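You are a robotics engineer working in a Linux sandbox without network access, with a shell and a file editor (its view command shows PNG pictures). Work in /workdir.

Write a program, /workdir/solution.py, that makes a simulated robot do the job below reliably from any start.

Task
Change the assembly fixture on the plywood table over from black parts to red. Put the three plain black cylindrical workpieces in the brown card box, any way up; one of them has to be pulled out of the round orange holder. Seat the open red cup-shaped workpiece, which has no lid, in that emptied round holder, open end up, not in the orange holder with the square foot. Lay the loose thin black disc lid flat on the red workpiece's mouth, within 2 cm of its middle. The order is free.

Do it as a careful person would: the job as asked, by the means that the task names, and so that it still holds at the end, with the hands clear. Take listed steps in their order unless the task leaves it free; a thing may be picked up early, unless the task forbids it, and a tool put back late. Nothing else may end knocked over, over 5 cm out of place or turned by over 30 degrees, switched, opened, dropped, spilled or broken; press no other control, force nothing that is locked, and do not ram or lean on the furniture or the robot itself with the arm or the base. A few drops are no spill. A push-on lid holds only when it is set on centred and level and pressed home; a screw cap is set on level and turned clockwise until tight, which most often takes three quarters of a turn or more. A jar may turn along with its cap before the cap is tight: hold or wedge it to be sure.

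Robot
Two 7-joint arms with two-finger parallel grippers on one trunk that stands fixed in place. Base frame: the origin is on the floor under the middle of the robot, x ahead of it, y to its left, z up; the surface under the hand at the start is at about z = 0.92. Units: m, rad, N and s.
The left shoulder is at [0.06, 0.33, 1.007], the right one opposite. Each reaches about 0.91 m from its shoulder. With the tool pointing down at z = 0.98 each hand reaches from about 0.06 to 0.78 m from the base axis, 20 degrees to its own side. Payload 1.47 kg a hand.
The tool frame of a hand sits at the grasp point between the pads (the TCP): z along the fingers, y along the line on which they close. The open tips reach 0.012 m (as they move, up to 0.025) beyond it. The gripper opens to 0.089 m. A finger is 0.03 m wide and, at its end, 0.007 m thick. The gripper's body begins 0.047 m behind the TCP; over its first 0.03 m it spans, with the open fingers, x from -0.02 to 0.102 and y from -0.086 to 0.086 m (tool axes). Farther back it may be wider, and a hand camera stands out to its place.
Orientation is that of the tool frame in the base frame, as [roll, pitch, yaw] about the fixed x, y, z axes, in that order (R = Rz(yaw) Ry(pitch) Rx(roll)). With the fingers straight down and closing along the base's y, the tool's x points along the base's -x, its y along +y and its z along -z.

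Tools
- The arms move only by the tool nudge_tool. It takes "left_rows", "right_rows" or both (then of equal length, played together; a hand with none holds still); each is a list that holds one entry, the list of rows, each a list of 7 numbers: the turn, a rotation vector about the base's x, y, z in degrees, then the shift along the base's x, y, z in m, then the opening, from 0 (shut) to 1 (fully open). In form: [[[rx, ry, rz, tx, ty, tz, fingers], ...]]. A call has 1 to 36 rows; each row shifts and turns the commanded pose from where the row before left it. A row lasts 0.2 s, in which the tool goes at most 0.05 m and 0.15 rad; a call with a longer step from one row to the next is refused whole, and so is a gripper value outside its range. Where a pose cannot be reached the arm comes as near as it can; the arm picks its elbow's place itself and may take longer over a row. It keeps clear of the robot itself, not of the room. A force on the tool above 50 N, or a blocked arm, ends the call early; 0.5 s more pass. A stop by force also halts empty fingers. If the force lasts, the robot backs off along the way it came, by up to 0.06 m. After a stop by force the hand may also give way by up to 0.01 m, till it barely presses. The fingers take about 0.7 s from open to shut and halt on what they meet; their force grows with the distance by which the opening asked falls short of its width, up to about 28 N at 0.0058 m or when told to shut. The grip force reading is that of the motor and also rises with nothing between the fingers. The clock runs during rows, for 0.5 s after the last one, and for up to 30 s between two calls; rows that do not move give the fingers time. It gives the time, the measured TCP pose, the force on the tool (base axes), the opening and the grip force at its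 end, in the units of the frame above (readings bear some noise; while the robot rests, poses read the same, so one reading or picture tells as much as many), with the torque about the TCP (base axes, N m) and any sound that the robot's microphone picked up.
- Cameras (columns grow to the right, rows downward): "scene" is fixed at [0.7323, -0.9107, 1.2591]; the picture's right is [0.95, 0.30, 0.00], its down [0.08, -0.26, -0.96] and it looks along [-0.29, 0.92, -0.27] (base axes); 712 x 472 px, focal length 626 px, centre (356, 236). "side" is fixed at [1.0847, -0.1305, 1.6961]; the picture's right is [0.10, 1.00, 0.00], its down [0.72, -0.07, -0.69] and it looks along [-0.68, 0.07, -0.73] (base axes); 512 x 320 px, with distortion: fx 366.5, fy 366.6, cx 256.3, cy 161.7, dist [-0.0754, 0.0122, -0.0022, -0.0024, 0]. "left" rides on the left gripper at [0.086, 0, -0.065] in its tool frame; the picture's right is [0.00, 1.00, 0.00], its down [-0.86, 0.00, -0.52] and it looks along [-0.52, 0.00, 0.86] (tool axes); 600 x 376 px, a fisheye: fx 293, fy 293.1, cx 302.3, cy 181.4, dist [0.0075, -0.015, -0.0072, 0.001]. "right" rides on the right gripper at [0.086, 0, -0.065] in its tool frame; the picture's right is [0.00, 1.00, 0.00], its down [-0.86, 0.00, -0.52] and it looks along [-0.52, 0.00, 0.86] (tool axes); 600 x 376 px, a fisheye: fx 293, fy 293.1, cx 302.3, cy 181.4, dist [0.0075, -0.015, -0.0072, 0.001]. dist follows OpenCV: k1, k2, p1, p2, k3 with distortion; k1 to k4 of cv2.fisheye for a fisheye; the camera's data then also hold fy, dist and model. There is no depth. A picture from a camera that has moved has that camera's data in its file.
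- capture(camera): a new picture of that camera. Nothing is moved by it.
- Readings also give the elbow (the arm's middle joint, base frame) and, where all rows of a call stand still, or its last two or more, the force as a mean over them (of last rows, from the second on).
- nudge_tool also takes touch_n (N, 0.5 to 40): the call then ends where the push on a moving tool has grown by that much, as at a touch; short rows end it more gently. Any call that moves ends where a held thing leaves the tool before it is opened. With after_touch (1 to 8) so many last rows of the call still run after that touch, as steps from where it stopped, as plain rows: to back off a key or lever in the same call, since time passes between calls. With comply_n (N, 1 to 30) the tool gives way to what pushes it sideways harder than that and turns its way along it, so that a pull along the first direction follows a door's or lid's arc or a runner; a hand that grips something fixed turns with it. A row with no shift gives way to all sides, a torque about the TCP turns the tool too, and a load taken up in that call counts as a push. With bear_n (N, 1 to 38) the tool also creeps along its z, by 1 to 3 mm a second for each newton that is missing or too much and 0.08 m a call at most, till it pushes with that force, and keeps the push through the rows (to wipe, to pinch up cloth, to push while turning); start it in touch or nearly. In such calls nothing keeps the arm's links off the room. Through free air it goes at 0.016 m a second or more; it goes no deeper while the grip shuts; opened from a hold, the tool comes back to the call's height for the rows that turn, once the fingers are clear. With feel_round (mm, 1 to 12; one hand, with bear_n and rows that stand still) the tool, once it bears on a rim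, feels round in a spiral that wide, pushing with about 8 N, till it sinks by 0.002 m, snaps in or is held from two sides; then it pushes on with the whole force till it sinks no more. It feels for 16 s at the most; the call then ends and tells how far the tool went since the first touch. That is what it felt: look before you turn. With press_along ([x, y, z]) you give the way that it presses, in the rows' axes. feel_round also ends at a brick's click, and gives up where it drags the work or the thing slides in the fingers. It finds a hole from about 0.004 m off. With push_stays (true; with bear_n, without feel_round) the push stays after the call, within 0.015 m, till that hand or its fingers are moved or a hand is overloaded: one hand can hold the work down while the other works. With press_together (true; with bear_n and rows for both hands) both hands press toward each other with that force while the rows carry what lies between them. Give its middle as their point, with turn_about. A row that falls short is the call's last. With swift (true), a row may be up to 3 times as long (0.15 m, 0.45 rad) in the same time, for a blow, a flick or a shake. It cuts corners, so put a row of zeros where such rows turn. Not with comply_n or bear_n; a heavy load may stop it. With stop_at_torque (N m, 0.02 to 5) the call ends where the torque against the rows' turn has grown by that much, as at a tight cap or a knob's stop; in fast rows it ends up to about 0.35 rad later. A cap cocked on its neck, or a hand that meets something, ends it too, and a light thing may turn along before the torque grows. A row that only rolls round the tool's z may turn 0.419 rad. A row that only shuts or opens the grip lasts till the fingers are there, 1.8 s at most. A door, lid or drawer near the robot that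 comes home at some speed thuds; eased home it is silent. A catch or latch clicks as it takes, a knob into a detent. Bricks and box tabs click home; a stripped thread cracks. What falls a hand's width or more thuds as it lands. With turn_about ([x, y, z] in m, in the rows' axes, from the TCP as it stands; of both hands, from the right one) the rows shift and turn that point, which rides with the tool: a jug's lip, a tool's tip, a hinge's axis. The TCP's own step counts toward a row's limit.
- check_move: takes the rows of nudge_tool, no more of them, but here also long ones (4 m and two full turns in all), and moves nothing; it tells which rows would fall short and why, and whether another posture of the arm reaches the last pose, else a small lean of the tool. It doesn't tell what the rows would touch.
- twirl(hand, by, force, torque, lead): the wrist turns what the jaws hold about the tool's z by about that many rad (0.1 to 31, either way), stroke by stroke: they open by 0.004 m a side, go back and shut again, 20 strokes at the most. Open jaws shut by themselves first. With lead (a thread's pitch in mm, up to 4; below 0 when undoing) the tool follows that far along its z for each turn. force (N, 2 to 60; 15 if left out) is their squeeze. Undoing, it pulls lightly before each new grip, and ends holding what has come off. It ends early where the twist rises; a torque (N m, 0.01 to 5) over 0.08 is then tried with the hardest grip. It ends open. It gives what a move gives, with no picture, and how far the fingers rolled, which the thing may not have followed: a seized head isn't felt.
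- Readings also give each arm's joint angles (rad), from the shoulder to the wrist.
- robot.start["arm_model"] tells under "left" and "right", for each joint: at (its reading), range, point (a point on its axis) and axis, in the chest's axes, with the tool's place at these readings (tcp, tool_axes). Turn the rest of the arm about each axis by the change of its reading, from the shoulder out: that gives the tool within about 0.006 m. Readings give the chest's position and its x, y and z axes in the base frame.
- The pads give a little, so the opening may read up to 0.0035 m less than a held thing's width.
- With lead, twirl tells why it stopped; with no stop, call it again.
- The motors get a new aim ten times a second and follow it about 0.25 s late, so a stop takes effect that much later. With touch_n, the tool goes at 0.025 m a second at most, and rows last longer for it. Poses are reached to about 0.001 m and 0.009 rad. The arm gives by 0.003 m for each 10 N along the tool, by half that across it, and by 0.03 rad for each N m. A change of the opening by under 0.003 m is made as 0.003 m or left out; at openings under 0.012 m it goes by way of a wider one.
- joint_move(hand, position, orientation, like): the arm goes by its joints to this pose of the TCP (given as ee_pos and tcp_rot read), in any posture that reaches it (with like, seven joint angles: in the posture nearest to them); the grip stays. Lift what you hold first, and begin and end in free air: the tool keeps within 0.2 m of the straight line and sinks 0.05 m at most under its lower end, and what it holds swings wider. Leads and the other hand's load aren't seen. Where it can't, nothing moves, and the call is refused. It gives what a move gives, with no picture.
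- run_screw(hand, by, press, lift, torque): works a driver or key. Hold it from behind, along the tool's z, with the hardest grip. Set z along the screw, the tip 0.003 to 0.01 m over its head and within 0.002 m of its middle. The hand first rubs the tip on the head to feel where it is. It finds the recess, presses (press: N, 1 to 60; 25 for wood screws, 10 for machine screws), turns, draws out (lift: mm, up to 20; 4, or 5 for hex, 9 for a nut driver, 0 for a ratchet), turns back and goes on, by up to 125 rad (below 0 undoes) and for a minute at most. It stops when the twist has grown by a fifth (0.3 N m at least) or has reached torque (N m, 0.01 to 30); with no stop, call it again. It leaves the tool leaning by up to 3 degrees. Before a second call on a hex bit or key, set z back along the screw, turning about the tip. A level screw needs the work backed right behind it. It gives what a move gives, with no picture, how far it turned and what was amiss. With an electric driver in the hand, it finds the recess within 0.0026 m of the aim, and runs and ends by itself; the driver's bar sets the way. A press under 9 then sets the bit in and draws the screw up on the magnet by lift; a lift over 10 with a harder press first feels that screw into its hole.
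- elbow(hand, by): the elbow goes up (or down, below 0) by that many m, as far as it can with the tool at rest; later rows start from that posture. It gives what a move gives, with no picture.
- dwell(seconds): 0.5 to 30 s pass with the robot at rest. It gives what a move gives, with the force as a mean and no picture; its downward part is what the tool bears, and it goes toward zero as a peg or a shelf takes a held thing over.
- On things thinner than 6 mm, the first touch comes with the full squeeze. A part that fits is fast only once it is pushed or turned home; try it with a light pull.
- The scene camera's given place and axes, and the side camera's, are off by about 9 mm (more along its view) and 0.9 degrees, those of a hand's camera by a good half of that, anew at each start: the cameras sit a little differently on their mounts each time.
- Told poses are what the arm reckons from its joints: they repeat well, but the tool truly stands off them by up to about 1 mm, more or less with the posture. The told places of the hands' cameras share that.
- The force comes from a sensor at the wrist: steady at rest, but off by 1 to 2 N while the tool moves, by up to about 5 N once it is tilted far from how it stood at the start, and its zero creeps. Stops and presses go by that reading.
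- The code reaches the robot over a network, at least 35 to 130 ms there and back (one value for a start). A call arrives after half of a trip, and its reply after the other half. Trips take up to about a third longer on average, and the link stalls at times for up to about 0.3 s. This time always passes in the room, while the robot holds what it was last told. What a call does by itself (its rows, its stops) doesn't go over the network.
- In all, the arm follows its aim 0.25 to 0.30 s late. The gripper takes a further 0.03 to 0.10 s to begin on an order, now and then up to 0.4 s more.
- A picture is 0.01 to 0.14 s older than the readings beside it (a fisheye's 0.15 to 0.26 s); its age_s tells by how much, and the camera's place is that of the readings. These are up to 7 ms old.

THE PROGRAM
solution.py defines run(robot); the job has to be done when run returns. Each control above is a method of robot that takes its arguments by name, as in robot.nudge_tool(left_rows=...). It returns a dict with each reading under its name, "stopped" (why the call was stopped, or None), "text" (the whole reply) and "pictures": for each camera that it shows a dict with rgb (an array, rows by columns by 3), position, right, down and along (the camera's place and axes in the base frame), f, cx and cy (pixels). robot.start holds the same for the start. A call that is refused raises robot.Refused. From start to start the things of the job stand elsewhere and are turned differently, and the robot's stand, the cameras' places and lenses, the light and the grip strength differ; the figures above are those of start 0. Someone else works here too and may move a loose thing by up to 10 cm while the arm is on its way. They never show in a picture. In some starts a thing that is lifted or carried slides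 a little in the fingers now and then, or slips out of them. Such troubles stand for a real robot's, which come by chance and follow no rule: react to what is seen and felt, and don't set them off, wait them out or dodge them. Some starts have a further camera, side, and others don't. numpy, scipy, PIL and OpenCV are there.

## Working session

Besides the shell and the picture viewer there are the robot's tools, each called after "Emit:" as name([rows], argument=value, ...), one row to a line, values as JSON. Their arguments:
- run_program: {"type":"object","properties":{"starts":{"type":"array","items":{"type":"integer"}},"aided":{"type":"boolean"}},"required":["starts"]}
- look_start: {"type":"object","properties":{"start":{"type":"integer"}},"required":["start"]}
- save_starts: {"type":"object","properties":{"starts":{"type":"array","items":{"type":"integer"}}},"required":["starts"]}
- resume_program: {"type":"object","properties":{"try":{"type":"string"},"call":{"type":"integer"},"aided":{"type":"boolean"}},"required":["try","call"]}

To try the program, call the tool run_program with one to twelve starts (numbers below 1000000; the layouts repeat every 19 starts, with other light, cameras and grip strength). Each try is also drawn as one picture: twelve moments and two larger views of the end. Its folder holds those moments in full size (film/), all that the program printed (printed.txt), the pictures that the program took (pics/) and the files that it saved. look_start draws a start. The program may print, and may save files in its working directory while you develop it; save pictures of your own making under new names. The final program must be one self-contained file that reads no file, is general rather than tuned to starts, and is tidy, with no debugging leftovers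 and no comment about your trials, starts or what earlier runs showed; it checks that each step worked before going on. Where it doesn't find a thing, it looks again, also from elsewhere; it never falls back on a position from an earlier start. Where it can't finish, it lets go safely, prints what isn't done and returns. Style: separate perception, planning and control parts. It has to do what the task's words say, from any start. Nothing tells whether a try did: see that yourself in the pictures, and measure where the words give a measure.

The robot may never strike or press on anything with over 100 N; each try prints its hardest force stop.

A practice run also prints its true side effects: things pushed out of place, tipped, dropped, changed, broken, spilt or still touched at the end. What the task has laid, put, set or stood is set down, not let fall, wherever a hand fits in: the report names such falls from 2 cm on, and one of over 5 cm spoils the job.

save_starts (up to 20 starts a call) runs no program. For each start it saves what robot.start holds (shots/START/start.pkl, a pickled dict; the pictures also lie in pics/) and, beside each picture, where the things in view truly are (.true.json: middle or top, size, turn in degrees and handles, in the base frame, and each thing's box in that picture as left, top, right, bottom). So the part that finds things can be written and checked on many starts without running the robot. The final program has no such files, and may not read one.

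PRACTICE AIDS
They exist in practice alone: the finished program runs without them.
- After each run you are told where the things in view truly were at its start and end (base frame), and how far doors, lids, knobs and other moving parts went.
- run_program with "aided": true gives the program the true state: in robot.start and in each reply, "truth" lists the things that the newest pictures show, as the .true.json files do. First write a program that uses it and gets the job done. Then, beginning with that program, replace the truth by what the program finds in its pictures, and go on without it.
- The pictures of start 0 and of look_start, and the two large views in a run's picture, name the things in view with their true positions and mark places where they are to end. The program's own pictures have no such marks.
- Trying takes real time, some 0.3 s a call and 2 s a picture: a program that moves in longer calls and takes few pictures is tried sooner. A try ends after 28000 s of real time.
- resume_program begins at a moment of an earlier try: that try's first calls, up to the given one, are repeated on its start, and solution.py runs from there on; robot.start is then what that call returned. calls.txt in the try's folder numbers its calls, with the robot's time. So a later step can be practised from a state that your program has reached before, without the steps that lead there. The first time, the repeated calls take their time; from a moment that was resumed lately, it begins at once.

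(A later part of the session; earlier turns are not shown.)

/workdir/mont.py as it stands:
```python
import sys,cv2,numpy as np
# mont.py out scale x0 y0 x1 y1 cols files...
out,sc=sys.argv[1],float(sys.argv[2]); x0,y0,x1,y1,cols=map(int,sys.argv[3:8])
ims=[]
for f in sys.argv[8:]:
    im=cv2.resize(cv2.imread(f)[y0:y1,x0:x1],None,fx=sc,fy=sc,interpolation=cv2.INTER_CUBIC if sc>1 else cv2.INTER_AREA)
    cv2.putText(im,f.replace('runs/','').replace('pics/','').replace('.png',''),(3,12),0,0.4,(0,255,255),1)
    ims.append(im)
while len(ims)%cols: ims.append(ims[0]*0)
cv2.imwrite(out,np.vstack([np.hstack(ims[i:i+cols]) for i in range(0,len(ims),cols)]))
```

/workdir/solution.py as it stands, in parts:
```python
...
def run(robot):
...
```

Emit:
run_program(starts=[1,2,3,4,5,6,7,8,10,13])

```text
start 1: the program ran to its end; ended at 36 s after 27 calls; force stops 0; side effects: lid ramp doesn't lie flat; picture: runs/005_start1/film.png
truly, at the start (base frame, m): workpiece middle [0.373, 0.196, 0.933], turned 0.0 degrees; card box top [0.545, -0.312, 0.922], turned 21.0 degrees; workpiece middle [0.399, 0.16, 0.933], turned 50.0 degrees; workpiece middle [0.645, -0.168, 0.944], turned 0.0 degrees; workpiece middle [0.487, 0.321, 0.932], turned 166.0 degrees; round holder top [0.645, -0.168, 0.932], turned 0.0 degrees; workpiece lid middle [0.532, -0.146, 0.953], turned 140.0 degrees; steep ramp block middle [0.422, -0.069, 0.944], turned -52.0 degrees; shallow ramp block middle [0.531, -0.15, 0.942], turned 140.0 degrees; card box middle [0.545, -0.312, 0.95], turned 21.0 degrees; fixture board middle [0.569, -0.076, 0.923], turned 0.0 degrees; round holder middle [0.645, -0.168, 0.949], turned 4.0 degrees
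truly, at the end (base frame, m): workpiece middle [0.373, 0.196, 0.933], turned 0.0 degrees; card box top [0.545, -0.312, 0.922], turned 21.0 degrees; workpiece middle [0.399, 0.16, 0.933], turned 50.0 degrees; workpiece middle [0.645, -0.168, 0.944], turned 0.0 degrees; workpiece middle [0.487, 0.321, 0.932], turned 166.0 degrees; round holder top [0.645, -0.168, 0.932], turned 0.0 degrees; workpiece lid middle [0.532, -0.146, 0.953], turned 140.0 degrees; card box middle [0.545, -0.312, 0.95], turned 21.0 degrees; shallow ramp block middle [0.531, -0.15, 0.942], turned 140.0 degrees; round holder middle [0.645, -0.168, 0.949], turned 4.0 degrees; fixture board middle [0.569, -0.076, 0.923], turned 0.0 degrees; steep ramp block middle [0.422, -0.069, 0.944], turned -52.0 degrees; teach pendant raise button middle [0.765, 0.363, 0.967], slid to -0.0 (shut 0.0, open 0.003); teach pendant power button middle [0.761, 0.323, 0.967], slid to -0.0 (shut 0.0, open 0.003); square-footed holder middle [0.849, -0.205, 0.943], turned 12.0 degrees; lid magazine middle [0.717, -0.05, 0.978], turned 3.0 degrees
truly, parts that move: teach pendant stop button slides from 0 (shut) to 8 (open) mm: 0 at the start, 0 to 0 on the way, 0 at the end; teach pendant power button slides from 0 (shut) to 3 (open) mm: -0 at the start, -0 to -0 on the way, -0 at the end; teach pendant raise button slides from 0 (shut) to 3 (open) mm: -0 at the start, -0 to -0 on the way, -0 at the end; teach pendant lower button slides from 0 (shut) to 3 (open) mm: -0 at the start, -0 to -0 on the way, -0 at the end
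left [-5.e-04 -1.e-04  2.e-04] [-0.07, 0.077, 0.009, 1.452, 0.0, 1.609, -1.628] None 5.4
left [-0.0004 -0.0006 -0.0003] [0.145, 0.162, 0.178, 1.347, -0.03, 1.632, -1.251] None 7.4
left [-2.e-04 -5.e-04 -1.e-04] [0.136, 0.182, 0.017, 1.436, -0.002, 1.525, 0.155] None 10.7
left [-0.0002  0.0001  0.    ] [0.311, 0.166, -0.017, 1.34, 0.007, 1.639, 1.864] None 13.9
left [-0.0003  0.0003  0.    ] [0.099, 0.084, -0.175, 1.445, 0.016, 1.616, 1.497] None 15.8
right [-2.e-04  3.e-04  1.e-04] [-0.049, 0.082, -0.012, 1.445, 0.002, 1.616, -1.632] None 19.1
right [-1.e-04  0.e+00  1.e-04] [0.19, 0.192, 0.173, 1.309, -0.033, 1.646, -1.215] None 20.9
right [-6.e-04  4.e-04 -1.e-04] [0.485, 0.398, 0.309, 1.154, -0.119, 1.606, -0.803] None 22.8
right [-3.e-04  1.e-04  3.e-04] [0.757, 0.386, -0.08, 1.155, 0.028, 1.6, 2.251] None 28.4
right [-1.e-04 -5.e-04 -4.e-04] [0.504, 0.19, -0.202, 1.316, 0.037, 1.639, 1.874] None 30.3
right [-0.0004 -0.0005  0.0002] [0.271, 0.084, -0.358, 1.449, 0.03, 1.613, 1.489] None 32.2
right [ 1.e-04 -3.e-04 -1.e-04] [0.058, 0.52, -0.18, 0.991, 0.045, 2.073, -0.103] None 36.0

start 2: the program ran to its end; ended at 35 s after 27 calls; force stops 0; side effects: lid ramp doesn't lie flat; picture: runs/005_start2/film.png
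truly, at the start (base frame, m): workpiece middle [0.423, 0.196, 0.933], turned 0.0 degrees; card box top [0.595, -0.312, 0.922], turned 21.0 degrees; workpiece middle [0.449, 0.16, 0.933], turned 50.0 degrees; workpiece middle [0.695, -0.168, 0.944], turned 0.0 degrees; workpiece middle [0.635, 0.241, 0.932], turned -36.0 degrees; round holder top [0.695, -0.168, 0.932], turned 0.0 degrees; workpiece lid middle [0.582, -0.146, 0.953], turned 140.0 degrees; steep ramp block middle [0.472, -0.069, 0.944], turned -52.0 degrees; shallow ramp block middle [0.581, -0.15, 0.942], turned 140.0 degrees; card box middle [0.595, -0.312, 0.95], turned 21.0 degrees; fixture board middle [0.619, -0.076, 0.923], turned 0.0 degrees; round holder middle [0.695, -0.168, 0.949], turned 4.0 degrees
truly, at the end (base frame, m): workpiece middle [0.423, 0.196, 0.933], turned 0.0 degrees; card box top [0.595, -0.312, 0.922], turned 21.0 degrees; workpiece middle [0.449, 0.16, 0.933], turned 50.0 degrees; workpiece middle [0.695, -0.168, 0.944], turned 0.0 degrees; workpiece middle [0.635, 0.241, 0.932], turned -36.0 degrees; round holder top [0.695, -0.168, 0.932], turned 0.0 degrees; workpiece lid middle [0.582, -0.146, 0.953], turned 140.0 degrees; card box middle [0.595, -0.312, 0.95], turned 21.0 degrees; shallow ramp block middle [0.581, -0.15, 0.942], turned 140.0 degrees; round holder middle [0.695, -0.168, 0.949], turned 4.0 degrees; fixture board middle [0.619, -0.076, 0.923], turned 0.0 degrees; steep ramp block middle [0.472, -0.069, 0.944], turned -52.0 degrees; teach pendant raise button middle [0.815, 0.363, 0.967], slid to -0.0 (shut 0.0, open 0.003); lid magazine middle [0.767, -0.05, 0.978], turned 3.0 degrees; teach pendant power button middle [0.811, 0.323, 0.967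], slid to -0.0 (shut 0.0, open 0.003); square-footed holder middle [0.899, -0.205, 0.943], turned 12.0 degrees
truly, parts that move: teach pendant stop button slides from 0 (shut) to 8 (open) mm: 0 at the start, 0 to 0 on the way, 0 at the end; teach pendant power button slides from 0 (shut) to 3 (open) mm: -0 at the start, -0 to -0 on the way, -0 at the end; teach pendant raise button slides from 0 (shut) to 3 (open) mm: -0 at the start, -0 to -0 on the way, -0 at the end; teach pendant lower button slides from 0 (shut) to 3 (open) mm: -0 at the start, -0 to -0 on the way, -0 at the end
left [0.0003 0.0002 0.0002] [-0.033, 0.086, -0.031, 1.44, 0.005, 1.62, -1.639] None 5.2
left [ 0.     -0.0004 -0.0003] [0.178, 0.169, 0.136, 1.337, -0.019, 1.641, -1.262] None 7.0
left [ 0.0004 -0.0007  0.0006] [0.171, 0.187, -0.021, 1.428, 0.007, 1.531, 0.152] None 10.3
left [-4.e-04 -2.e-04 -1.e-04] [0.347, 0.161, -0.056, 1.347, 0.007, 1.632, 1.859] None 13.5
left [-3.e-04  3.e-04  1.e-04] [0.134, 0.08, -0.209, 1.449, 0.016, 1.613, 1.497] None 15.4
right [1.e-04 2.e-04 2.e-04] [0.094, 0.082, -0.164, 1.449, 0.01, 1.613, -1.639] None 17.9
right [-0.0003  0.0003 -0.0006] [0.314, 0.188, 0.026, 1.311, -0.009, 1.642, -1.23] None 19.8
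right [-0.0006  0.0005 -0.0004] [0.579, 0.393, 0.175, 1.15, -0.07, 1.607, -0.831] None 21.6
right [ 1.e-04 -2.e-04  3.e-04] [0.836, 0.393, -0.195, 1.148, 0.073, 1.607, 2.225] None 27.2
right [ 0.0002 -0.0002  0.    ] [0.593, 0.195, -0.311, 1.312, 0.059, 1.642, 1.864] None 29.1
right [-0.0007 -0.0004  0.0003] [0.361, 0.087, -0.456, 1.449, 0.038, 1.613, 1.478] None 30.9
right [ 0.     -0.0004 -0.0003] [0.154, 0.525, -0.34, 1.0, 0.108, 2.07, -0.148] None 34.7

start 3: the program ran to its end; ended at 35 s after 27 calls; force stops 0; side effects: lid ramp doesn't lie flat; picture: runs/005_start3/film.png
truly, at the start (base frame, m): workpiece middle [0.423, 0.196, 0.933], turned 0.0 degrees; card box top [0.595, -0.312, 0.922], turned 21.0 degrees; workpiece middle [0.449, 0.16, 0.933], turned 50.0 degrees; workpiece middle [0.695, -0.168, 0.944], turned 0.0 degrees; workpiece middle [0.721, 0.273, 0.932], turned 146.0 degrees; round holder top [0.695, -0.168, 0.932], turned 0.0 degrees; workpiece lid middle [0.582, -0.146, 0.953], turned 140.0 degrees; steep ramp block middle [0.472, -0.069, 0.944], turned -52.0 degrees; shallow ramp block middle [0.581, -0.15, 0.942], turned 140.0 degrees; card box middle [0.595, -0.312, 0.95], turned 21.0 degrees; fixture board middle [0.619, -0.076, 0.923], turned 0.0 degrees
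truly, at the end (base frame, m): workpiece middle [0.423, 0.196, 0.933], turned 0.0 degrees; card box top [0.595, -0.312, 0.922], turned 21.0 degrees; workpiece middle [0.449, 0.16, 0.933], turned 50.0 degrees; workpiece middle [0.695, -0.168, 0.944], turned 0.0 degrees; workpiece middle [0.721, 0.273, 0.932], turned 146.0 degrees; round holder top [0.695, -0.168, 0.932], turned 0.0 degrees; workpiece lid middle [0.582, -0.146, 0.953], turned 140.0 degrees; card box middle [0.595, -0.312, 0.95], turned 21.0 degrees; shallow ramp block middle [0.581, -0.15, 0.942], turned 140.0 degrees; round holder middle [0.695, -0.168, 0.949], turned 4.0 degrees; fixture board middle [0.619, -0.076, 0.923], turned 0.0 degrees; steep ramp block middle [0.472, -0.069, 0.944], turned -52.0 degrees; teach pendant raise button middle [0.815, 0.363, 0.967], slid to -0.0 (shut 0.0, open 0.003); lid magazine middle [0.767, -0.05, 0.978], turned 3.0 degrees; teach pendant power button middle [0.811, 0.323, 0.967], slid to -0.0 (shut 0.0, open 0.003); square-footed holder middle [0.899, -0.205, 0.943], turned 12.0 degrees
truly, parts that move: teach pendant stop button slides from 0 (shut) to 8 (open) mm: 0 at the start, 0 to 0 on the way, 0 at the end; teach pendant power button slides from 0 (shut) to 3 (open) mm: -0 at the start, -0 to -0 on the way, -0 at the end; teach pendant raise button slides from 0 (shut) to 3 (open) mm: -0 at the start, -0 to -0 on the way, -0 at the end; teach pendant lower button slides from 0 (shut) to 3 (open) mm: -0 at the start, -0 to -0 on the way, -0 at the end
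left [ 2.e-04 -1.e-04 -1.e-04] [-0.047, 0.082, -0.012, 1.447, -0.003, 1.613, -1.632] None 5.4
left [-1.e-04 -6.e-04 -2.e-04] [0.166, 0.168, 0.157, 1.34, -0.031, 1.637, -1.255] None 7.3
left [-0.0007 -0.0004  0.0002] [0.154, 0.18, -0.002, 1.438, 0.002, 1.524, 0.152] None 10.5
left [-3.e-04 -1.e-04  2.e-04] [0.328, 0.161, -0.035, 1.346, 0.003, 1.632, 1.864] None 13.8
left [-3.e-04  1.e-03 -1.e-04] [0.117, 0.079, -0.192, 1.452, 0.016, 1.609, 1.496] None 15.7
right [0.e+00 1.e-04 0.e+00] [0.072, 0.084, -0.143, 1.443, 0.014, 1.618, -1.644] None 18.1
right [-1.e-04  3.e-04  1.e-04] [0.295, 0.192, 0.047, 1.307, -0.007, 1.646, -1.234] None 20.0
right [-0.0007 -0.0001  0.0007] [0.564, 0.391, 0.194, 1.152, -0.073, 1.606, -0.831] None 22.0
right [-1.e-04  1.e-04 -2.e-04] [0.824, 0.394, -0.178, 1.148, 0.07, 1.607, 2.231] None 27.7
right [ 1.e-04 -6.e-04  1.e-04] [0.578, 0.199, -0.293, 1.306, 0.059, 1.649, 1.862] None 29.6
right [-0.0003 -0.0002 -0.0002] [0.346, 0.089, -0.44, 1.449, 0.038, 1.614, 1.48] None 31.4
right [0. 0. 0.] [0.145, 0.522, -0.319, 1.004, 0.096, 2.066, -0.141] None 35.3

start 4: the program ran to its end; ended at 37 s after 27 calls; force stops 0; side effects: lid ramp doesn't lie flat; picture: runs/005_start4/film.png
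truly, at the start (base frame, m): workpiece middle [0.423, 0.146, 0.933], turned 0.0 degrees; card box top [0.595, -0.362, 0.922], turned 21.0 degrees; workpiece middle [0.449, 0.11, 0.933], turned 50.0 degrees; workpiece middle [0.695, -0.218, 0.944], turned 0.0 degrees; workpiece middle [0.475, 0.235, 0.932], turned -160.0 degrees; round holder top [0.695, -0.218, 0.932], turned 0.0 degrees; workpiece lid middle [0.582, -0.196, 0.953], turned 140.0 degrees; steep ramp block middle [0.472, -0.119, 0.944], turned -52.0 degrees; shallow ramp block middle [0.581, -0.2, 0.942], turned 140.0 degrees; fixture board middle [0.619, -0.126, 0.923], turned 0.0 degrees; card box middle [0.595, -0.362, 0.95], turned 21.0 degrees
truly, at the end (base frame, m): workpiece middle [0.423, 0.146, 0.933], turned 0.0 degrees; card box top [0.595, -0.362, 0.922], turned 21.0 degrees; workpiece middle [0.449, 0.11, 0.933], turned 50.0 degrees; workpiece middle [0.695, -0.218, 0.944], turned 0.0 degrees; workpiece middle [0.475, 0.235, 0.932], turned -160.0 degrees; round holder top [0.695, -0.218, 0.932], turned 0.0 degrees; workpiece lid middle [0.582, -0.196, 0.953], turned 140.0 degrees; card box middle [0.595, -0.362, 0.95], turned 21.0 degrees; shallow ramp block middle [0.581, -0.2, 0.942], turned 140.0 degrees; round holder middle [0.695, -0.218, 0.949], turned 4.0 degrees; fixture board middle [0.619, -0.126, 0.923], turned 0.0 degrees; steep ramp block middle [0.472, -0.119, 0.944], turned -52.0 degrees; lid magazine middle [0.767, -0.1, 0.978], turned 3.0 degrees; square-footed holder middle [0.899, -0.255, 0.943], turned 12.0 degrees; teach pendant raise button middle [0.815, 0.313, 0.967], slid to -0.0 (shut 0.0, open 0.003); teach pendant power button middle [0.811, 0.273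, 0.967], slid to -0.0 (shut 0.0, open 0.003)
truly, parts that move: teach pendant stop button slides from 0 (shut) to 8 (open) mm: 0 at the start, 0 to 0 on the way, 0 at the end; teach pendant lower button slides from 0 (shut) to 3 (open) mm: -0 at the start, -0 to -0 on the way, -0 at the end; teach pendant raise button slides from 0 (shut) to 3 (open) mm: -0 at the start, -0 to -0 on the way, -0 at the end; teach pendant power button slides from 0 (shut) to 3 (open) mm: -0 at the start, -0 to -0 on the way, -0 at the end
left [ 0.     -0.0005  0.0002] [0.129, 0.086, -0.202, 1.442, 0.017, 1.618, -1.644] None 6.7
left [ 0.0002 -0.0004 -0.0002] [0.323, 0.169, -0.03, 1.337, 0.005, 1.641, -1.278] None 8.7
left [ 0.     -0.0003  0.0005] [0.305, 0.188, -0.175, 1.429, 0.031, 1.531, 0.133] None 12.0
left [0.0004 0.0003 0.0003] [0.475, 0.168, -0.206, 1.34, 0.031, 1.637, 1.843] None 15.2
left [ 0.      0.     -0.0003] [0.264, 0.086, -0.347, 1.449, 0.028, 1.613, 1.487] None 17.2
right [ 0.     -0.0002  0.    ] [0.082, 0.086, -0.154, 1.443, 0.014, 1.618, -1.644] None 19.6
right [-0.0002  0.0001  0.0004] [0.304, 0.192, 0.035, 1.304, -0.005, 1.648, -1.236] None 21.4
right [-0.0003  0.0003 -0.0003] [0.571, 0.393, 0.183, 1.15, -0.068, 1.607, -0.834] None 23.3
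right [-0.0002 -0.0002  0.0004] [0.831, 0.389, -0.188, 1.155, 0.073, 1.602, 2.229] None 28.9
right [-0.0003 -0.0007 -0.0003] [0.586, 0.194, -0.304, 1.314, 0.059, 1.642, 1.864] None 30.8
right [-0.0003 -0.0005 -0.0004] [0.353, 0.089, -0.449, 1.449, 0.04, 1.614, 1.478] None 32.8
right [ 0.0003 -0.0003 -0.0003] [0.152, 0.538, -0.34, 0.984, 0.11, 2.082, -0.152] None 36.6

start 5: the program ran to its end; ended at 36 s after 27 calls; force stops 0; side effects: lid ramp doesn't lie flat; picture: runs/005_start5/film.png
truly, at the start (base frame, m): workpiece middle [0.423, 0.196, 0.933], turned 0.0 degrees; card box top [0.595, -0.312, 0.922], turned 21.0 degrees; workpiece middle [0.449, 0.16, 0.933], turned 50.0 degrees; workpiece middle [0.695, -0.168, 0.944], turned 0.0 degrees; workpiece middle [0.719, 0.311, 0.932], turned 11.0 degrees; round holder top [0.695, -0.168, 0.932], turned 0.0 degrees; workpiece lid middle [0.582, -0.146, 0.953], turned 140.0 degrees; steep ramp block middle [0.472, -0.069, 0.944], turned -52.0 degrees; fixture board middle [0.619, -0.076, 0.923], turned 0.0 degrees; shallow ramp block middle [0.581, -0.15, 0.942], turned 140.0 degrees; card box middle [0.595, -0.312, 0.95], turned 21.0 degrees
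truly, at the end (base frame, m): workpiece middle [0.423, 0.196, 0.933], turned 0.0 degrees; card box top [0.595, -0.312, 0.922], turned 21.0 degrees; workpiece middle [0.449, 0.16, 0.933], turned 50.0 degrees; workpiece middle [0.695, -0.168, 0.944], turned 0.0 degrees; workpiece middle [0.719, 0.311, 0.932], turned 11.0 degrees; round holder top [0.695, -0.168, 0.932], turned 0.0 degrees; workpiece lid middle [0.582, -0.146, 0.953], turned 140.0 degrees; card box middle [0.595, -0.312, 0.95], turned 21.0 degrees; shallow ramp block middle [0.581, -0.15, 0.942], turned 140.0 degrees; round holder middle [0.695, -0.168, 0.949], turned 4.0 degrees; fixture board middle [0.619, -0.076, 0.923], turned 0.0 degrees; steep ramp block middle [0.472, -0.069, 0.944], turned -52.0 degrees; teach pendant raise button middle [0.815, 0.363, 0.967], slid to -0.0 (shut 0.0, open 0.003); lid magazine middle [0.767, -0.05, 0.978], turned 3.0 degrees; teach pendant power button middle [0.811, 0.323, 0.967], slid to -0.0 (shut 0.0, open 0.003); square-footed holder middle [0.899, -0.205, 0.943], turned 12.0 degrees
truly, parts that move: teach pendant stop button slides from 0 (shut) to 8 (open) mm: 0 at the start, 0 to 0 on the way, 0 at the end; teach pendant power button slides from 0 (shut) to 3 (open) mm: -0 at the start, -0 to -0 on the way, -0 at the end; teach pendant raise button slides from 0 (shut) to 3 (open) mm: -0 at the start, -0 to -0 on the way, -0 at the end; teach pendant lower button slides from 0 (shut) to 3 (open) mm: -0 at the start, -0 to -0 on the way, -0 at the end
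left [-1.e-04  2.e-04 -1.e-04] [-0.059, 0.079, 0.0, 1.45, -0.003, 1.611, -1.628] None 5.4
left [-0.0005 -0.0006 -0.0002] [0.155, 0.164, 0.169, 1.346, -0.031, 1.635, -1.25] None 7.3
left [-1.e-04  1.e-04  6.e-04] [0.143, 0.18, 0.01, 1.436, -0.002, 1.524, 0.152] None 10.6
left [-6.e-04 -1.e-04 -4.e-04] [0.319, 0.157, -0.024, 1.353, 0.003, 1.628, 1.864] None 14.0
left [3.e-04 1.e-04 2.e-04] [0.106, 0.08, -0.182, 1.45, 0.017, 1.609, 1.496] None 15.9
right [-3.e-04 -4.e-04  1.e-04] [-0.045, 0.08, -0.017, 1.449, 0.002, 1.613, -1.634] None 18.5
right [-0.0002  0.      0.0003] [0.192, 0.19, 0.169, 1.311, -0.031, 1.642, -1.216] None 20.4
right [-0.0003  0.0002 -0.0003] [0.485, 0.398, 0.307, 1.155, -0.117, 1.606, -0.806] None 22.3
right [ 0.0002 -0.0002 -0.0002] [0.757, 0.384, -0.082, 1.161, 0.031, 1.597, 2.25] None 28.1
right [-2.e-04 -2.e-04  1.e-04] [0.504, 0.188, -0.204, 1.316, 0.04, 1.639, 1.874] None 30.0
right [ 1.e-04 -7.e-04  1.e-04] [0.271, 0.086, -0.36, 1.449, 0.033, 1.613, 1.484] None 31.9
right [-1.e-04  6.e-04  0.e+00] [0.061, 0.518, -0.18, 0.993, 0.045, 2.073, -0.105] None 35.9

start 6: the program ran to its end; ended at 36 s after 27 calls; force stops 0; side effects: lid ramp doesn't lie flat; picture: runs/005_start6/film.png
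truly, at the start (base frame, m): workpiece middle [0.423, 0.196, 0.933], turned 0.0 degrees; card box top [0.595, -0.312, 0.922], turned 21.0 degrees; workpiece middle [0.449, 0.16, 0.933], turned 50.0 degrees; workpiece middle [0.695, -0.168, 0.944], turned 0.0 degrees; workpiece middle [0.542, 0.2, 0.932], turned 35.0 degrees; round holder top [0.695, -0.168, 0.932], turned 0.0 degrees; workpiece lid middle [0.582, -0.146, 0.953], turned 140.0 degrees; steep ramp block middle [0.472, -0.069, 0.944], turned -52.0 degrees; shallow ramp block middle [0.581, -0.15, 0.942], turned 140.0 degrees; fixture board middle [0.619, -0.076, 0.923], turned 0.0 degrees; card box middle [0.595, -0.312, 0.95], turned 21.0 degrees
truly, at the end (base frame, m): workpiece middle [0.423, 0.196, 0.933], turned 0.0 degrees; card box top [0.595, -0.312, 0.922], turned 21.0 degrees; workpiece middle [0.449, 0.16, 0.933], turned 50.0 degrees; workpiece middle [0.695, -0.168, 0.944], turned 0.0 degrees; workpiece middle [0.542, 0.2, 0.932], turned 35.0 degrees; round holder top [0.695, -0.168, 0.932], turned 0.0 degrees; workpiece lid middle [0.582, -0.146, 0.953], turned 140.0 degrees; card box middle [0.595, -0.312, 0.95], turned 21.0 degrees; shallow ramp block middle [0.581, -0.15, 0.942], turned 140.0 degrees; round holder middle [0.695, -0.168, 0.949], turned 4.0 degrees; fixture board middle [0.619, -0.076, 0.923], turned 0.0 degrees; steep ramp block middle [0.472, -0.069, 0.944], turned -52.0 degrees; teach pendant raise button middle [0.815, 0.363, 0.967], slid to -0.0 (shut 0.0, open 0.003); lid magazine middle [0.767, -0.05, 0.978], turned 3.0 degrees; teach pendant power button middle [0.811, 0.323, 0.967], slid to -0.0 (shut 0.0, open 0.003); square-footed holder middle [0.899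, -0.205, 0.943], turned 12.0 degrees
truly, parts that move: teach pendant stop button slides from 0 (shut) to 8 (open) mm: 0 at the start, 0 to 0 on the way, 0 at the end; teach pendant lower button slides from 0 (shut) to 3 (open) mm: -0 at the start, -0 to -0 on the way, -0 at the end; teach pendant power button slides from 0 (shut) to 3 (open) mm: -0 at the start, -0 to -0 on the way, -0 at the end; teach pendant raise button slides from 0 (shut) to 3 (open) mm: -0 at the start, -0 to -0 on the way, -0 at the end
left [3.e-04 0.e+00 1.e-04] [-0.033, 0.082, -0.03, 1.445, 0.0, 1.614, -1.63] None 5.1
left [-1.e-04 -4.e-04 -2.e-04] [0.178, 0.168, 0.14, 1.34, -0.026, 1.637, -1.253] None 7.0
left [ 0.0007 -0.0003  0.0004] [0.168, 0.188, -0.017, 1.428, 0.005, 1.531, 0.152] None 10.4
left [ 1.e-04  6.e-04 -1.e-04] [0.344, 0.161, -0.052, 1.349, 0.005, 1.628, 1.862] None 13.7
left [-0.0002  0.0005  0.0002] [0.131, 0.079, -0.208, 1.452, 0.016, 1.609, 1.496] None 15.7
right [-1.e-04  0.e+00  0.e+00] [0.129, 0.08, -0.204, 1.45, 0.016, 1.611, -1.642] None 18.1
right [-3.e-04  4.e-04  1.e-04] [0.346, 0.187, -0.012, 1.312, 0.0, 1.641, -1.236] None 20.1
right [0. 0. 0.] [0.602, 0.387, 0.14, 1.155, -0.054, 1.6, -0.841] None 22.0
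right [-5.e-04 -2.e-04 -1.e-04] [0.902, 0.398, -0.29, 1.152, 0.112, 1.609, 2.21] None 27.7
right [ 0.     -0.0011  0.    ] [0.667, 0.202, -0.4, 1.309, 0.077, 1.648, 1.85] None 29.7
right [ 0.0003 -0.0006 -0.0004] [0.435, 0.094, -0.534, 1.445, 0.045, 1.614, 1.475] None 31.6
right [-0.0002 -0.0002 -0.0005] [0.175, 0.536, -0.379, 0.993, 0.124, 2.077, -0.159] None 35.5

start 7: the program ran to its end; ended at 36 s after 27 calls; force stops 0; side effects: lid ramp doesn't lie flat; picture: runs/005_start7/film.png
truly, at the start (base frame, m): workpiece middle [0.423, 0.196, 0.933], turned 0.0 degrees; card box top [0.595, -0.312, 0.922], turned 21.0 degrees; workpiece middle [0.449, 0.16, 0.933], turned 50.0 degrees; workpiece middle [0.695, -0.168, 0.944], turned 0.0 degrees; workpiece middle [0.726, 0.224, 0.932], turned 95.0 degrees; round holder top [0.695, -0.168, 0.932], turned 0.0 degrees; workpiece lid middle [0.582, -0.146, 0.953], turned 140.0 degrees; steep ramp block middle [0.472, -0.069, 0.944], turned -52.0 degrees; fixture board middle [0.619, -0.076, 0.923], turned 0.0 degrees; shallow ramp block middle [0.581, -0.15, 0.942], turned 140.0 degrees; card box middle [0.595, -0.312, 0.95], turned 21.0 degrees
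truly, at the end (base frame, m): workpiece middle [0.423, 0.196, 0.933], turned 0.0 degrees; card box top [0.595, -0.312, 0.922], turned 21.0 degrees; workpiece middle [0.449, 0.16, 0.933], turned 50.0 degrees; workpiece middle [0.695, -0.168, 0.944], turned 0.0 degrees; workpiece middle [0.726, 0.224, 0.932], turned 95.0 degrees; round holder top [0.695, -0.168, 0.932], turned 0.0 degrees; workpiece lid middle [0.582, -0.146, 0.953], turned 140.0 degrees; card box middle [0.595, -0.312, 0.95], turned 21.0 degrees; shallow ramp block middle [0.581, -0.15, 0.942], turned 140.0 degrees; round holder middle [0.695, -0.168, 0.949], turned 4.0 degrees; fixture board middle [0.619, -0.076, 0.923], turned 0.0 degrees; steep ramp block middle [0.472, -0.069, 0.944], turned -52.0 degrees; lid magazine middle [0.767, -0.05, 0.978], turned 3.0 degrees; teach pendant raise button middle [0.815, 0.363, 0.967], slid to -0.0 (shut 0.0, open 0.003); teach pendant power button middle [0.811, 0.323, 0.967], slid to -0.0 (shut 0.0, open 0.003); square-footed holder middle [0.899, -0.205, 0.943], turned 12.0 degrees
truly, parts that move: teach pendant stop button slides from 0 (shut) to 8 (open) mm: 0 at the start, 0 to 0 on the way, 0 at the end; teach pendant power button slides from 0 (shut) to 3 (open) mm: -0 at the start, -0 to -0 on the way, -0 at the end; teach pendant raise button slides from 0 (shut) to 3 (open) mm: -0 at the start, -0 to -0 on the way, -0 at the end; teach pendant lower button slides from 0 (shut) to 3 (open) mm: -0 at the start, -0 to -0 on the way, -0 at the end
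left [0.0002 0.0002 0.0003] [-0.059, 0.086, 0.0, 1.44, -0.002, 1.62, -1.632] None 5.2
left [ 0.      0.     -0.0008] [0.154, 0.166, 0.166, 1.346, -0.026, 1.634, -1.255] None 7.1
left [-0.0002 -0.0006  0.0003] [0.145, 0.182, 0.009, 1.436, 0.002, 1.525, 0.152] None 10.5
left [-1.e-04 -7.e-04  3.e-04] [0.321, 0.162, -0.026, 1.346, 0.003, 1.632, 1.866] None 13.8
left [-1.e-04  0.e+00 -1.e-04] [0.108, 0.08, -0.183, 1.45, 0.016, 1.611, 1.496] None 15.7
right [-0.0004 -0.0002 -0.0003] [-0.049, 0.082, -0.014, 1.445, 0.002, 1.616, -1.639] None 18.5
right [-0.0003  0.0002  0.    ] [0.19, 0.194, 0.171, 1.306, -0.031, 1.648, -1.216] None 20.4
right [0.e+00 1.e-04 0.e+00] [0.483, 0.401, 0.309, 1.15, -0.115, 1.609, -0.808] None 22.4
right [-1.e-04 -1.e-04 -2.e-04] [0.759, 0.386, -0.084, 1.155, 0.028, 1.6, 2.25] None 28.2
right [-3.e-04  0.e+00  1.e-04] [0.508, 0.188, -0.206, 1.314, 0.037, 1.641, 1.876] None 30.1
right [-3.e-04 -3.e-04  1.e-04] [0.274, 0.084, -0.36, 1.45, 0.028, 1.611, 1.485] None 32.0
right [2.e-04 2.e-04 1.e-04] [0.063, 0.517, -0.183, 0.997, 0.045, 2.07, -0.103] None 36.0

start 8: the program ran to its end; ended at 35 s after 27 calls; force stops 0; side effects: lid ramp doesn't lie flat; picture: runs/005_start8/film.png
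truly, at the start (base frame, m): workpiece middle [0.423, 0.196, 0.933], turned 0.0 degrees; card box top [0.595, -0.312, 0.922], turned 21.0 degrees; workpiece middle [0.449, 0.16, 0.933], turned 50.0 degrees; workpiece middle [0.695, -0.168, 0.944], turned 0.0 degrees; workpiece middle [0.524, 0.331, 0.932], turned -70.0 degrees; round holder top [0.695, -0.168, 0.932], turned 0.0 degrees; workpiece lid middle [0.582, -0.146, 0.953], turned 140.0 degrees; steep ramp block middle [0.472, -0.069, 0.944], turned -52.0 degrees; shallow ramp block middle [0.581, -0.15, 0.942], turned 140.0 degrees; card box middle [0.595, -0.312, 0.95], turned 21.0 degrees; fixture board middle [0.619, -0.076, 0.923], turned 0.0 degrees; round holder middle [0.695, -0.168, 0.949], turned 4.0 degrees
truly, at the end (base frame, m): workpiece middle [0.423, 0.196, 0.933], turned 0.0 degrees; card box top [0.595, -0.312, 0.922], turned 21.0 degrees; workpiece middle [0.449, 0.16, 0.933], turned 50.0 degrees; workpiece middle [0.695, -0.168, 0.944], turned 0.0 degrees; workpiece middle [0.524, 0.331, 0.932], turned -70.0 degrees; round holder top [0.695, -0.168, 0.932], turned 0.0 degrees; workpiece lid middle [0.582, -0.146, 0.953], turned 140.0 degrees; card box middle [0.595, -0.312, 0.95], turned 21.0 degrees; shallow ramp block middle [0.581, -0.15, 0.942], turned 140.0 degrees; round holder middle [0.695, -0.168, 0.949], turned 4.0 degrees; fixture board middle [0.619, -0.076, 0.923], turned 0.0 degrees; steep ramp block middle [0.472, -0.069, 0.944], turned -52.0 degrees; teach pendant raise button middle [0.815, 0.363, 0.967], slid to -0.0 (shut 0.0, open 0.003); lid magazine middle [0.767, -0.05, 0.978], turned 3.0 degrees; teach pendant power button middle [0.811, 0.323, 0.967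], slid to -0.0 (shut 0.0, open 0.003); square-footed holder middle [0.899, -0.205, 0.943], turned 12.0 degrees
truly, parts that move: teach pendant stop button slides from 0 (shut) to 8 (open) mm: 0 at the start, 0 to 0 on the way, 0 at the end; teach pendant lower button slides from 0 (shut) to 3 (open) mm: -0 at the start, -0 to -0 on the way, -0 at the end; teach pendant power button slides from 0 (shut) to 3 (open) mm: -0 at the start, -0 to -0 on the way, -0 at the end; teach pendant raise button slides from 0 (shut) to 3 (open) mm: -0 at the start, -0 to -0 on the way, -0 at the end
left [ 3.e-04 -1.e-04  4.e-04] [-0.066, 0.08, 0.005, 1.449, 0.0, 1.611, -1.634] None 5.3
left [-3.e-04 -1.e-04 -4.e-04] [0.148, 0.162, 0.173, 1.349, -0.028, 1.632, -1.255] None 7.2
left [ 0.     -0.0004  0.0002] [0.14, 0.185, 0.014, 1.431, 0.0, 1.529, 0.15] None 10.4
left [ 0.0004 -0.0002 -0.0004] [0.318, 0.166, -0.023, 1.342, 0.002, 1.634, 1.869] None 13.6
left [-1.e-04  4.e-04  2.e-04] [0.105, 0.082, -0.18, 1.447, 0.014, 1.613, 1.501] None 15.5
right [ 1.e-04 -1.e-04  0.e+00] [-0.056, 0.084, -0.005, 1.443, 0.0, 1.616, -1.634] None 18.0
right [-0.0007  0.0002  0.0003] [0.183, 0.194, 0.18, 1.306, -0.035, 1.649, -1.215] None 19.9
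right [-0.0002  0.0003 -0.0003] [0.48, 0.403, 0.316, 1.148, -0.122, 1.611, -0.805] None 21.9
right [1.e-04 2.e-04 2.e-04] [0.752, 0.387, -0.077, 1.152, 0.031, 1.604, 2.257] None 27.5
right [-0.0004 -0.0003 -0.0002] [0.501, 0.19, -0.199, 1.311, 0.04, 1.642, 1.881] None 29.5
right [-0.0003 -0.0004  0.0002] [0.267, 0.086, -0.354, 1.447, 0.031, 1.614, 1.489] None 31.3
right [-0.0003  0.0003 -0.0004] [0.059, 0.511, -0.176, 1.005, 0.044, 2.063, -0.101] None 35.2

start 10: the program ran to its end; ended at 35 s after 27 calls; force stops 0; side effects: lid ramp doesn't lie flat; picture: runs/005_start10/film.png
truly, at the start (base frame, m): workpiece middle [0.423, 0.196, 0.933], turned 0.0 degrees; card box top [0.595, -0.312, 0.922], turned 21.0 degrees; workpiece middle [0.449, 0.16, 0.933], turned 50.0 degrees; workpiece middle [0.695, -0.168, 0.944], turned 0.0 degrees; workpiece middle [0.681, 0.301, 0.932], turned 32.0 degrees; round holder top [0.695, -0.168, 0.932], turned 0.0 degrees; workpiece lid middle [0.582, -0.146, 0.953], turned 140.0 degrees; steep ramp block middle [0.472, -0.069, 0.944], turned -52.0 degrees; shallow ramp block middle [0.581, -0.15, 0.942], turned 140.0 degrees; card box middle [0.595, -0.312, 0.95], turned 21.0 degrees; fixture board middle [0.619, -0.076, 0.923], turned 0.0 degrees
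truly, at the end (base frame, m): workpiece middle [0.423, 0.196, 0.933], turned 0.0 degrees; card box top [0.595, -0.312, 0.922], turned 21.0 degrees; workpiece middle [0.449, 0.16, 0.933], turned 50.0 degrees; workpiece middle [0.695, -0.168, 0.944], turned 0.0 degrees; workpiece middle [0.681, 0.301, 0.932], turned 32.0 degrees; round holder top [0.695, -0.168, 0.932], turned 0.0 degrees; workpiece lid middle [0.582, -0.146, 0.953], turned 140.0 degrees; card box middle [0.595, -0.312, 0.95], turned 21.0 degrees; shallow ramp block middle [0.581, -0.15, 0.942], turned 140.0 degrees; round holder middle [0.695, -0.168, 0.949], turned 4.0 degrees; fixture board middle [0.619, -0.076, 0.923], turned 0.0 degrees; steep ramp block middle [0.472, -0.069, 0.944], turned -52.0 degrees; teach pendant raise button middle [0.815, 0.363, 0.967], slid to -0.0 (shut 0.0, open 0.003); lid magazine middle [0.767, -0.05, 0.978], turned 3.0 degrees; teach pendant power button middle [0.811, 0.323, 0.967], slid to -0.0 (shut 0.0, open 0.003); square-footed holder middle [0.899, -0.205, 0.943], turned 12.0 degrees
truly, parts that move: teach pendant stop button slides from 0 (shut) to 8 (open) mm: 0 at the start, 0 to 0 on the way, 0 at the end; teach pendant power button slides from 0 (shut) to 3 (open) mm: -0 at the start, -0 to -0 on the way, -0 at the end; teach pendant raise button slides from 0 (shut) to 3 (open) mm: -0 at the start, -0 to -0 on the way, -0 at the end; teach pendant lower button slides from 0 (shut) to 3 (open) mm: -0 at the start, -0 to -0 on the way, -0 at the end
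left [ 1.e-04  2.e-04 -2.e-04] [-0.063, 0.077, 0.0, 1.454, 0.002, 1.607, -1.634] None 5.0
left [ 1.e-04 -4.e-04 -2.e-04] [0.152, 0.162, 0.169, 1.349, -0.028, 1.628, -1.255] None 6.8
left [-4.e-04 -3.e-04  1.e-04] [0.143, 0.185, 0.01, 1.433, 0.0, 1.529, 0.15] None 10.0
left [-0.0002  0.     -0.0002] [0.321, 0.164, -0.026, 1.344, 0.002, 1.635, 1.869] None 13.3
left [-6.e-04  4.e-04 -1.e-04] [0.11, 0.08, -0.182, 1.449, 0.012, 1.613, 1.501] None 15.1
right [1.e-04 2.e-04 0.e+00] [-0.051, 0.08, -0.01, 1.447, 0.0, 1.613, -1.632] None 17.5
right [-4.e-04  2.e-04  1.e-04] [0.188, 0.19, 0.175, 1.311, -0.037, 1.644, -1.215] None 19.3
right [-0.0003  0.     -0.0002] [0.483, 0.4, 0.312, 1.152, -0.124, 1.607, -0.805] None 21.3
right [-1.e-04  3.e-04  1.e-04] [0.756, 0.391, -0.08, 1.147, 0.03, 1.607, 2.253] None 26.9
right [-0.0003 -0.0007 -0.0002] [0.503, 0.194, -0.202, 1.309, 0.038, 1.646, 1.876] None 29.0
right [-0.0003 -0.0002 -0.0004] [0.269, 0.087, -0.356, 1.447, 0.03, 1.616, 1.485] None 30.8
right [-4.e-04  1.e-04 -1.e-04] [0.058, 0.515, -0.178, 1.0, 0.045, 2.068, -0.105] None 34.6

start 13: the program ran to its end; ended at 36 s after 27 calls; force stops 0; side effects: lid ramp doesn't lie flat; picture: runs/005_start13/film.png
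truly, at the start (base frame, m): workpiece middle [0.373, 0.196, 0.933], turned 0.0 degrees; card box top [0.545, -0.312, 0.922], turned 21.0 degrees; workpiece middle [0.399, 0.16, 0.933], turned 50.0 degrees; workpiece middle [0.645, -0.168, 0.944], turned 0.0 degrees; workpiece middle [0.65, 0.196, 0.932], turned 34.0 degrees; round holder top [0.645, -0.168, 0.932], turned 0.0 degrees; workpiece lid middle [0.532, -0.146, 0.953], turned 140.0 degrees; steep ramp block middle [0.422, -0.069, 0.944], turned -52.0 degrees; shallow ramp block middle [0.531, -0.15, 0.942], turned 140.0 degrees; card box middle [0.545, -0.312, 0.95], turned 21.0 degrees; fixture board middle [0.569, -0.076, 0.923], turned 0.0 degrees; round holder middle [0.645, -0.168, 0.949], turned 4.0 degrees; lid magazine middle [0.717, -0.05, 0.978], turned 3.0 degrees; teach pendant lower button middle [0.749, 0.219, 0.967], slid to -0.0 (shut 0.0, open 0.003)
truly, at the end (base frame, m): workpiece middle [0.373, 0.196, 0.933], turned 0.0 degrees; card box top [0.545, -0.312, 0.922], turned 21.0 degrees; workpiece middle [0.399, 0.16, 0.933], turned 50.0 degrees; workpiece middle [0.645, -0.168, 0.944], turned 0.0 degrees; workpiece middle [0.65, 0.196, 0.932], turned 34.0 degrees; round holder top [0.645, -0.168, 0.932], turned 0.0 degrees; workpiece lid middle [0.532, -0.146, 0.953], turned 140.0 degrees; card box middle [0.545, -0.312, 0.95], turned 21.0 degrees; shallow ramp block middle [0.531, -0.15, 0.942], turned 140.0 degrees; round holder middle [0.645, -0.168, 0.949], turned 4.0 degrees; fixture board middle [0.569, -0.076, 0.923], turned 0.0 degrees; steep ramp block middle [0.422, -0.069, 0.944], turned -52.0 degrees; teach pendant raise button middle [0.765, 0.363, 0.967], slid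 to -0.0 (shut 0.0, open 0.003); teach pendant power button middle [0.761, 0.323, 0.967], slid to -0.0 (shut 0.0, open 0.003); square-footed holder middle [0.849, -0.205, 0.943], turned 12.0 degrees; lid magazine middle [0.717, -0.05, 0.978], turned 3.0 degrees
truly, parts that move: teach pendant lower button slides from 0 (shut) to 3 (open) mm: -0 at the start, -0 to -0 on the way, -0 at the end; teach pendant stop button slides from 0 (shut) to 8 (open) mm: 0 at the start, 0 to 0 on the way, 0 at the end; teach pendant power button slides from 0 (shut) to 3 (open) mm: -0 at the start, -0 to -0 on the way, -0 at the end; teach pendant raise button slides from 0 (shut) to 3 (open) mm: -0 at the start, -0 to -0 on the way, -0 at the end
left [ 0.0002  0.0003 -0.0005] [0.124, 0.087, -0.201, 1.44, 0.019, 1.62, -1.646] None 6.3
left [-0.0007 -0.0002  0.    ] [0.319, 0.166, -0.026, 1.34, 0.007, 1.639, -1.278] None 8.1
left [-0.0007 -0.0003  0.    ] [0.302, 0.185, -0.173, 1.435, 0.033, 1.529, 0.133] None 11.4
left [-0.0006 -0.0003  0.0003] [0.469, 0.166, -0.199, 1.342, 0.033, 1.637, 1.847] None 14.6
left [ 0.0003  0.0002 -0.0005] [0.257, 0.089, -0.342, 1.445, 0.03, 1.614, 1.485] None 16.4
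right [-0.0003  0.      0.0002] [-0.073, 0.077, 0.012, 1.452, 0.0, 1.607, -1.637] None 18.9
right [-0.0002  0.0002  0.    ] [0.169, 0.19, 0.197, 1.312, -0.037, 1.642, -1.211] None 20.9
right [ 0.0002  0.0003 -0.0003] [0.468, 0.401, 0.332, 1.154, -0.127, 1.606, -0.801] None 22.7
right [-1.e-04 -2.e-04 -2.e-04] [0.742, 0.382, -0.061, 1.161, 0.023, 1.597, 2.258] None 28.4
right [-0.0002 -0.0004  0.    ] [0.489, 0.19, -0.185, 1.312, 0.035, 1.641, 1.881] None 30.3
right [ 0.     -0.0004  0.0002] [0.255, 0.086, -0.34, 1.447, 0.028, 1.613, 1.487] None 32.3
right [0.0003 0.     0.    ] [0.049, 0.524, -0.164, 0.984, 0.04, 2.079, -0.101] None 36.1
```

```bash
cd /workdir && ls runs/005_start1/pics | grep png | tr '\n' ' '; python3 - <<'E'
import glob,subprocess
fs=[]
for s,k in [(1,1),(2,4),(3,2),(4,6),(5,0),(6,4),(7,3),(8,1),(10,5)]:
    fs.append(sorted(glob.glob(f'runs/005_start{s}/pics/*_right.png'))[1+k])
for s,k in [(5,1),(8,4),(13,2)]:
    fs.append(sorted(glob.glob(f'runs/005_start{s}/pics/*_left.png'))[1+k])
subprocess.run(['python3','mont.py','my/m.png','0.9','0','0','600','376','3']+fs)
E
```

```text
000_left.png 000_right.png 000_scene.png 000_side.png 005_left.png 007_left.png 010_left.png 012_left.png 015_left.png 018_right.png 021_right.png 023_right.png 026_right.png 028_right.png 030_right.png 033_right.png 
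```

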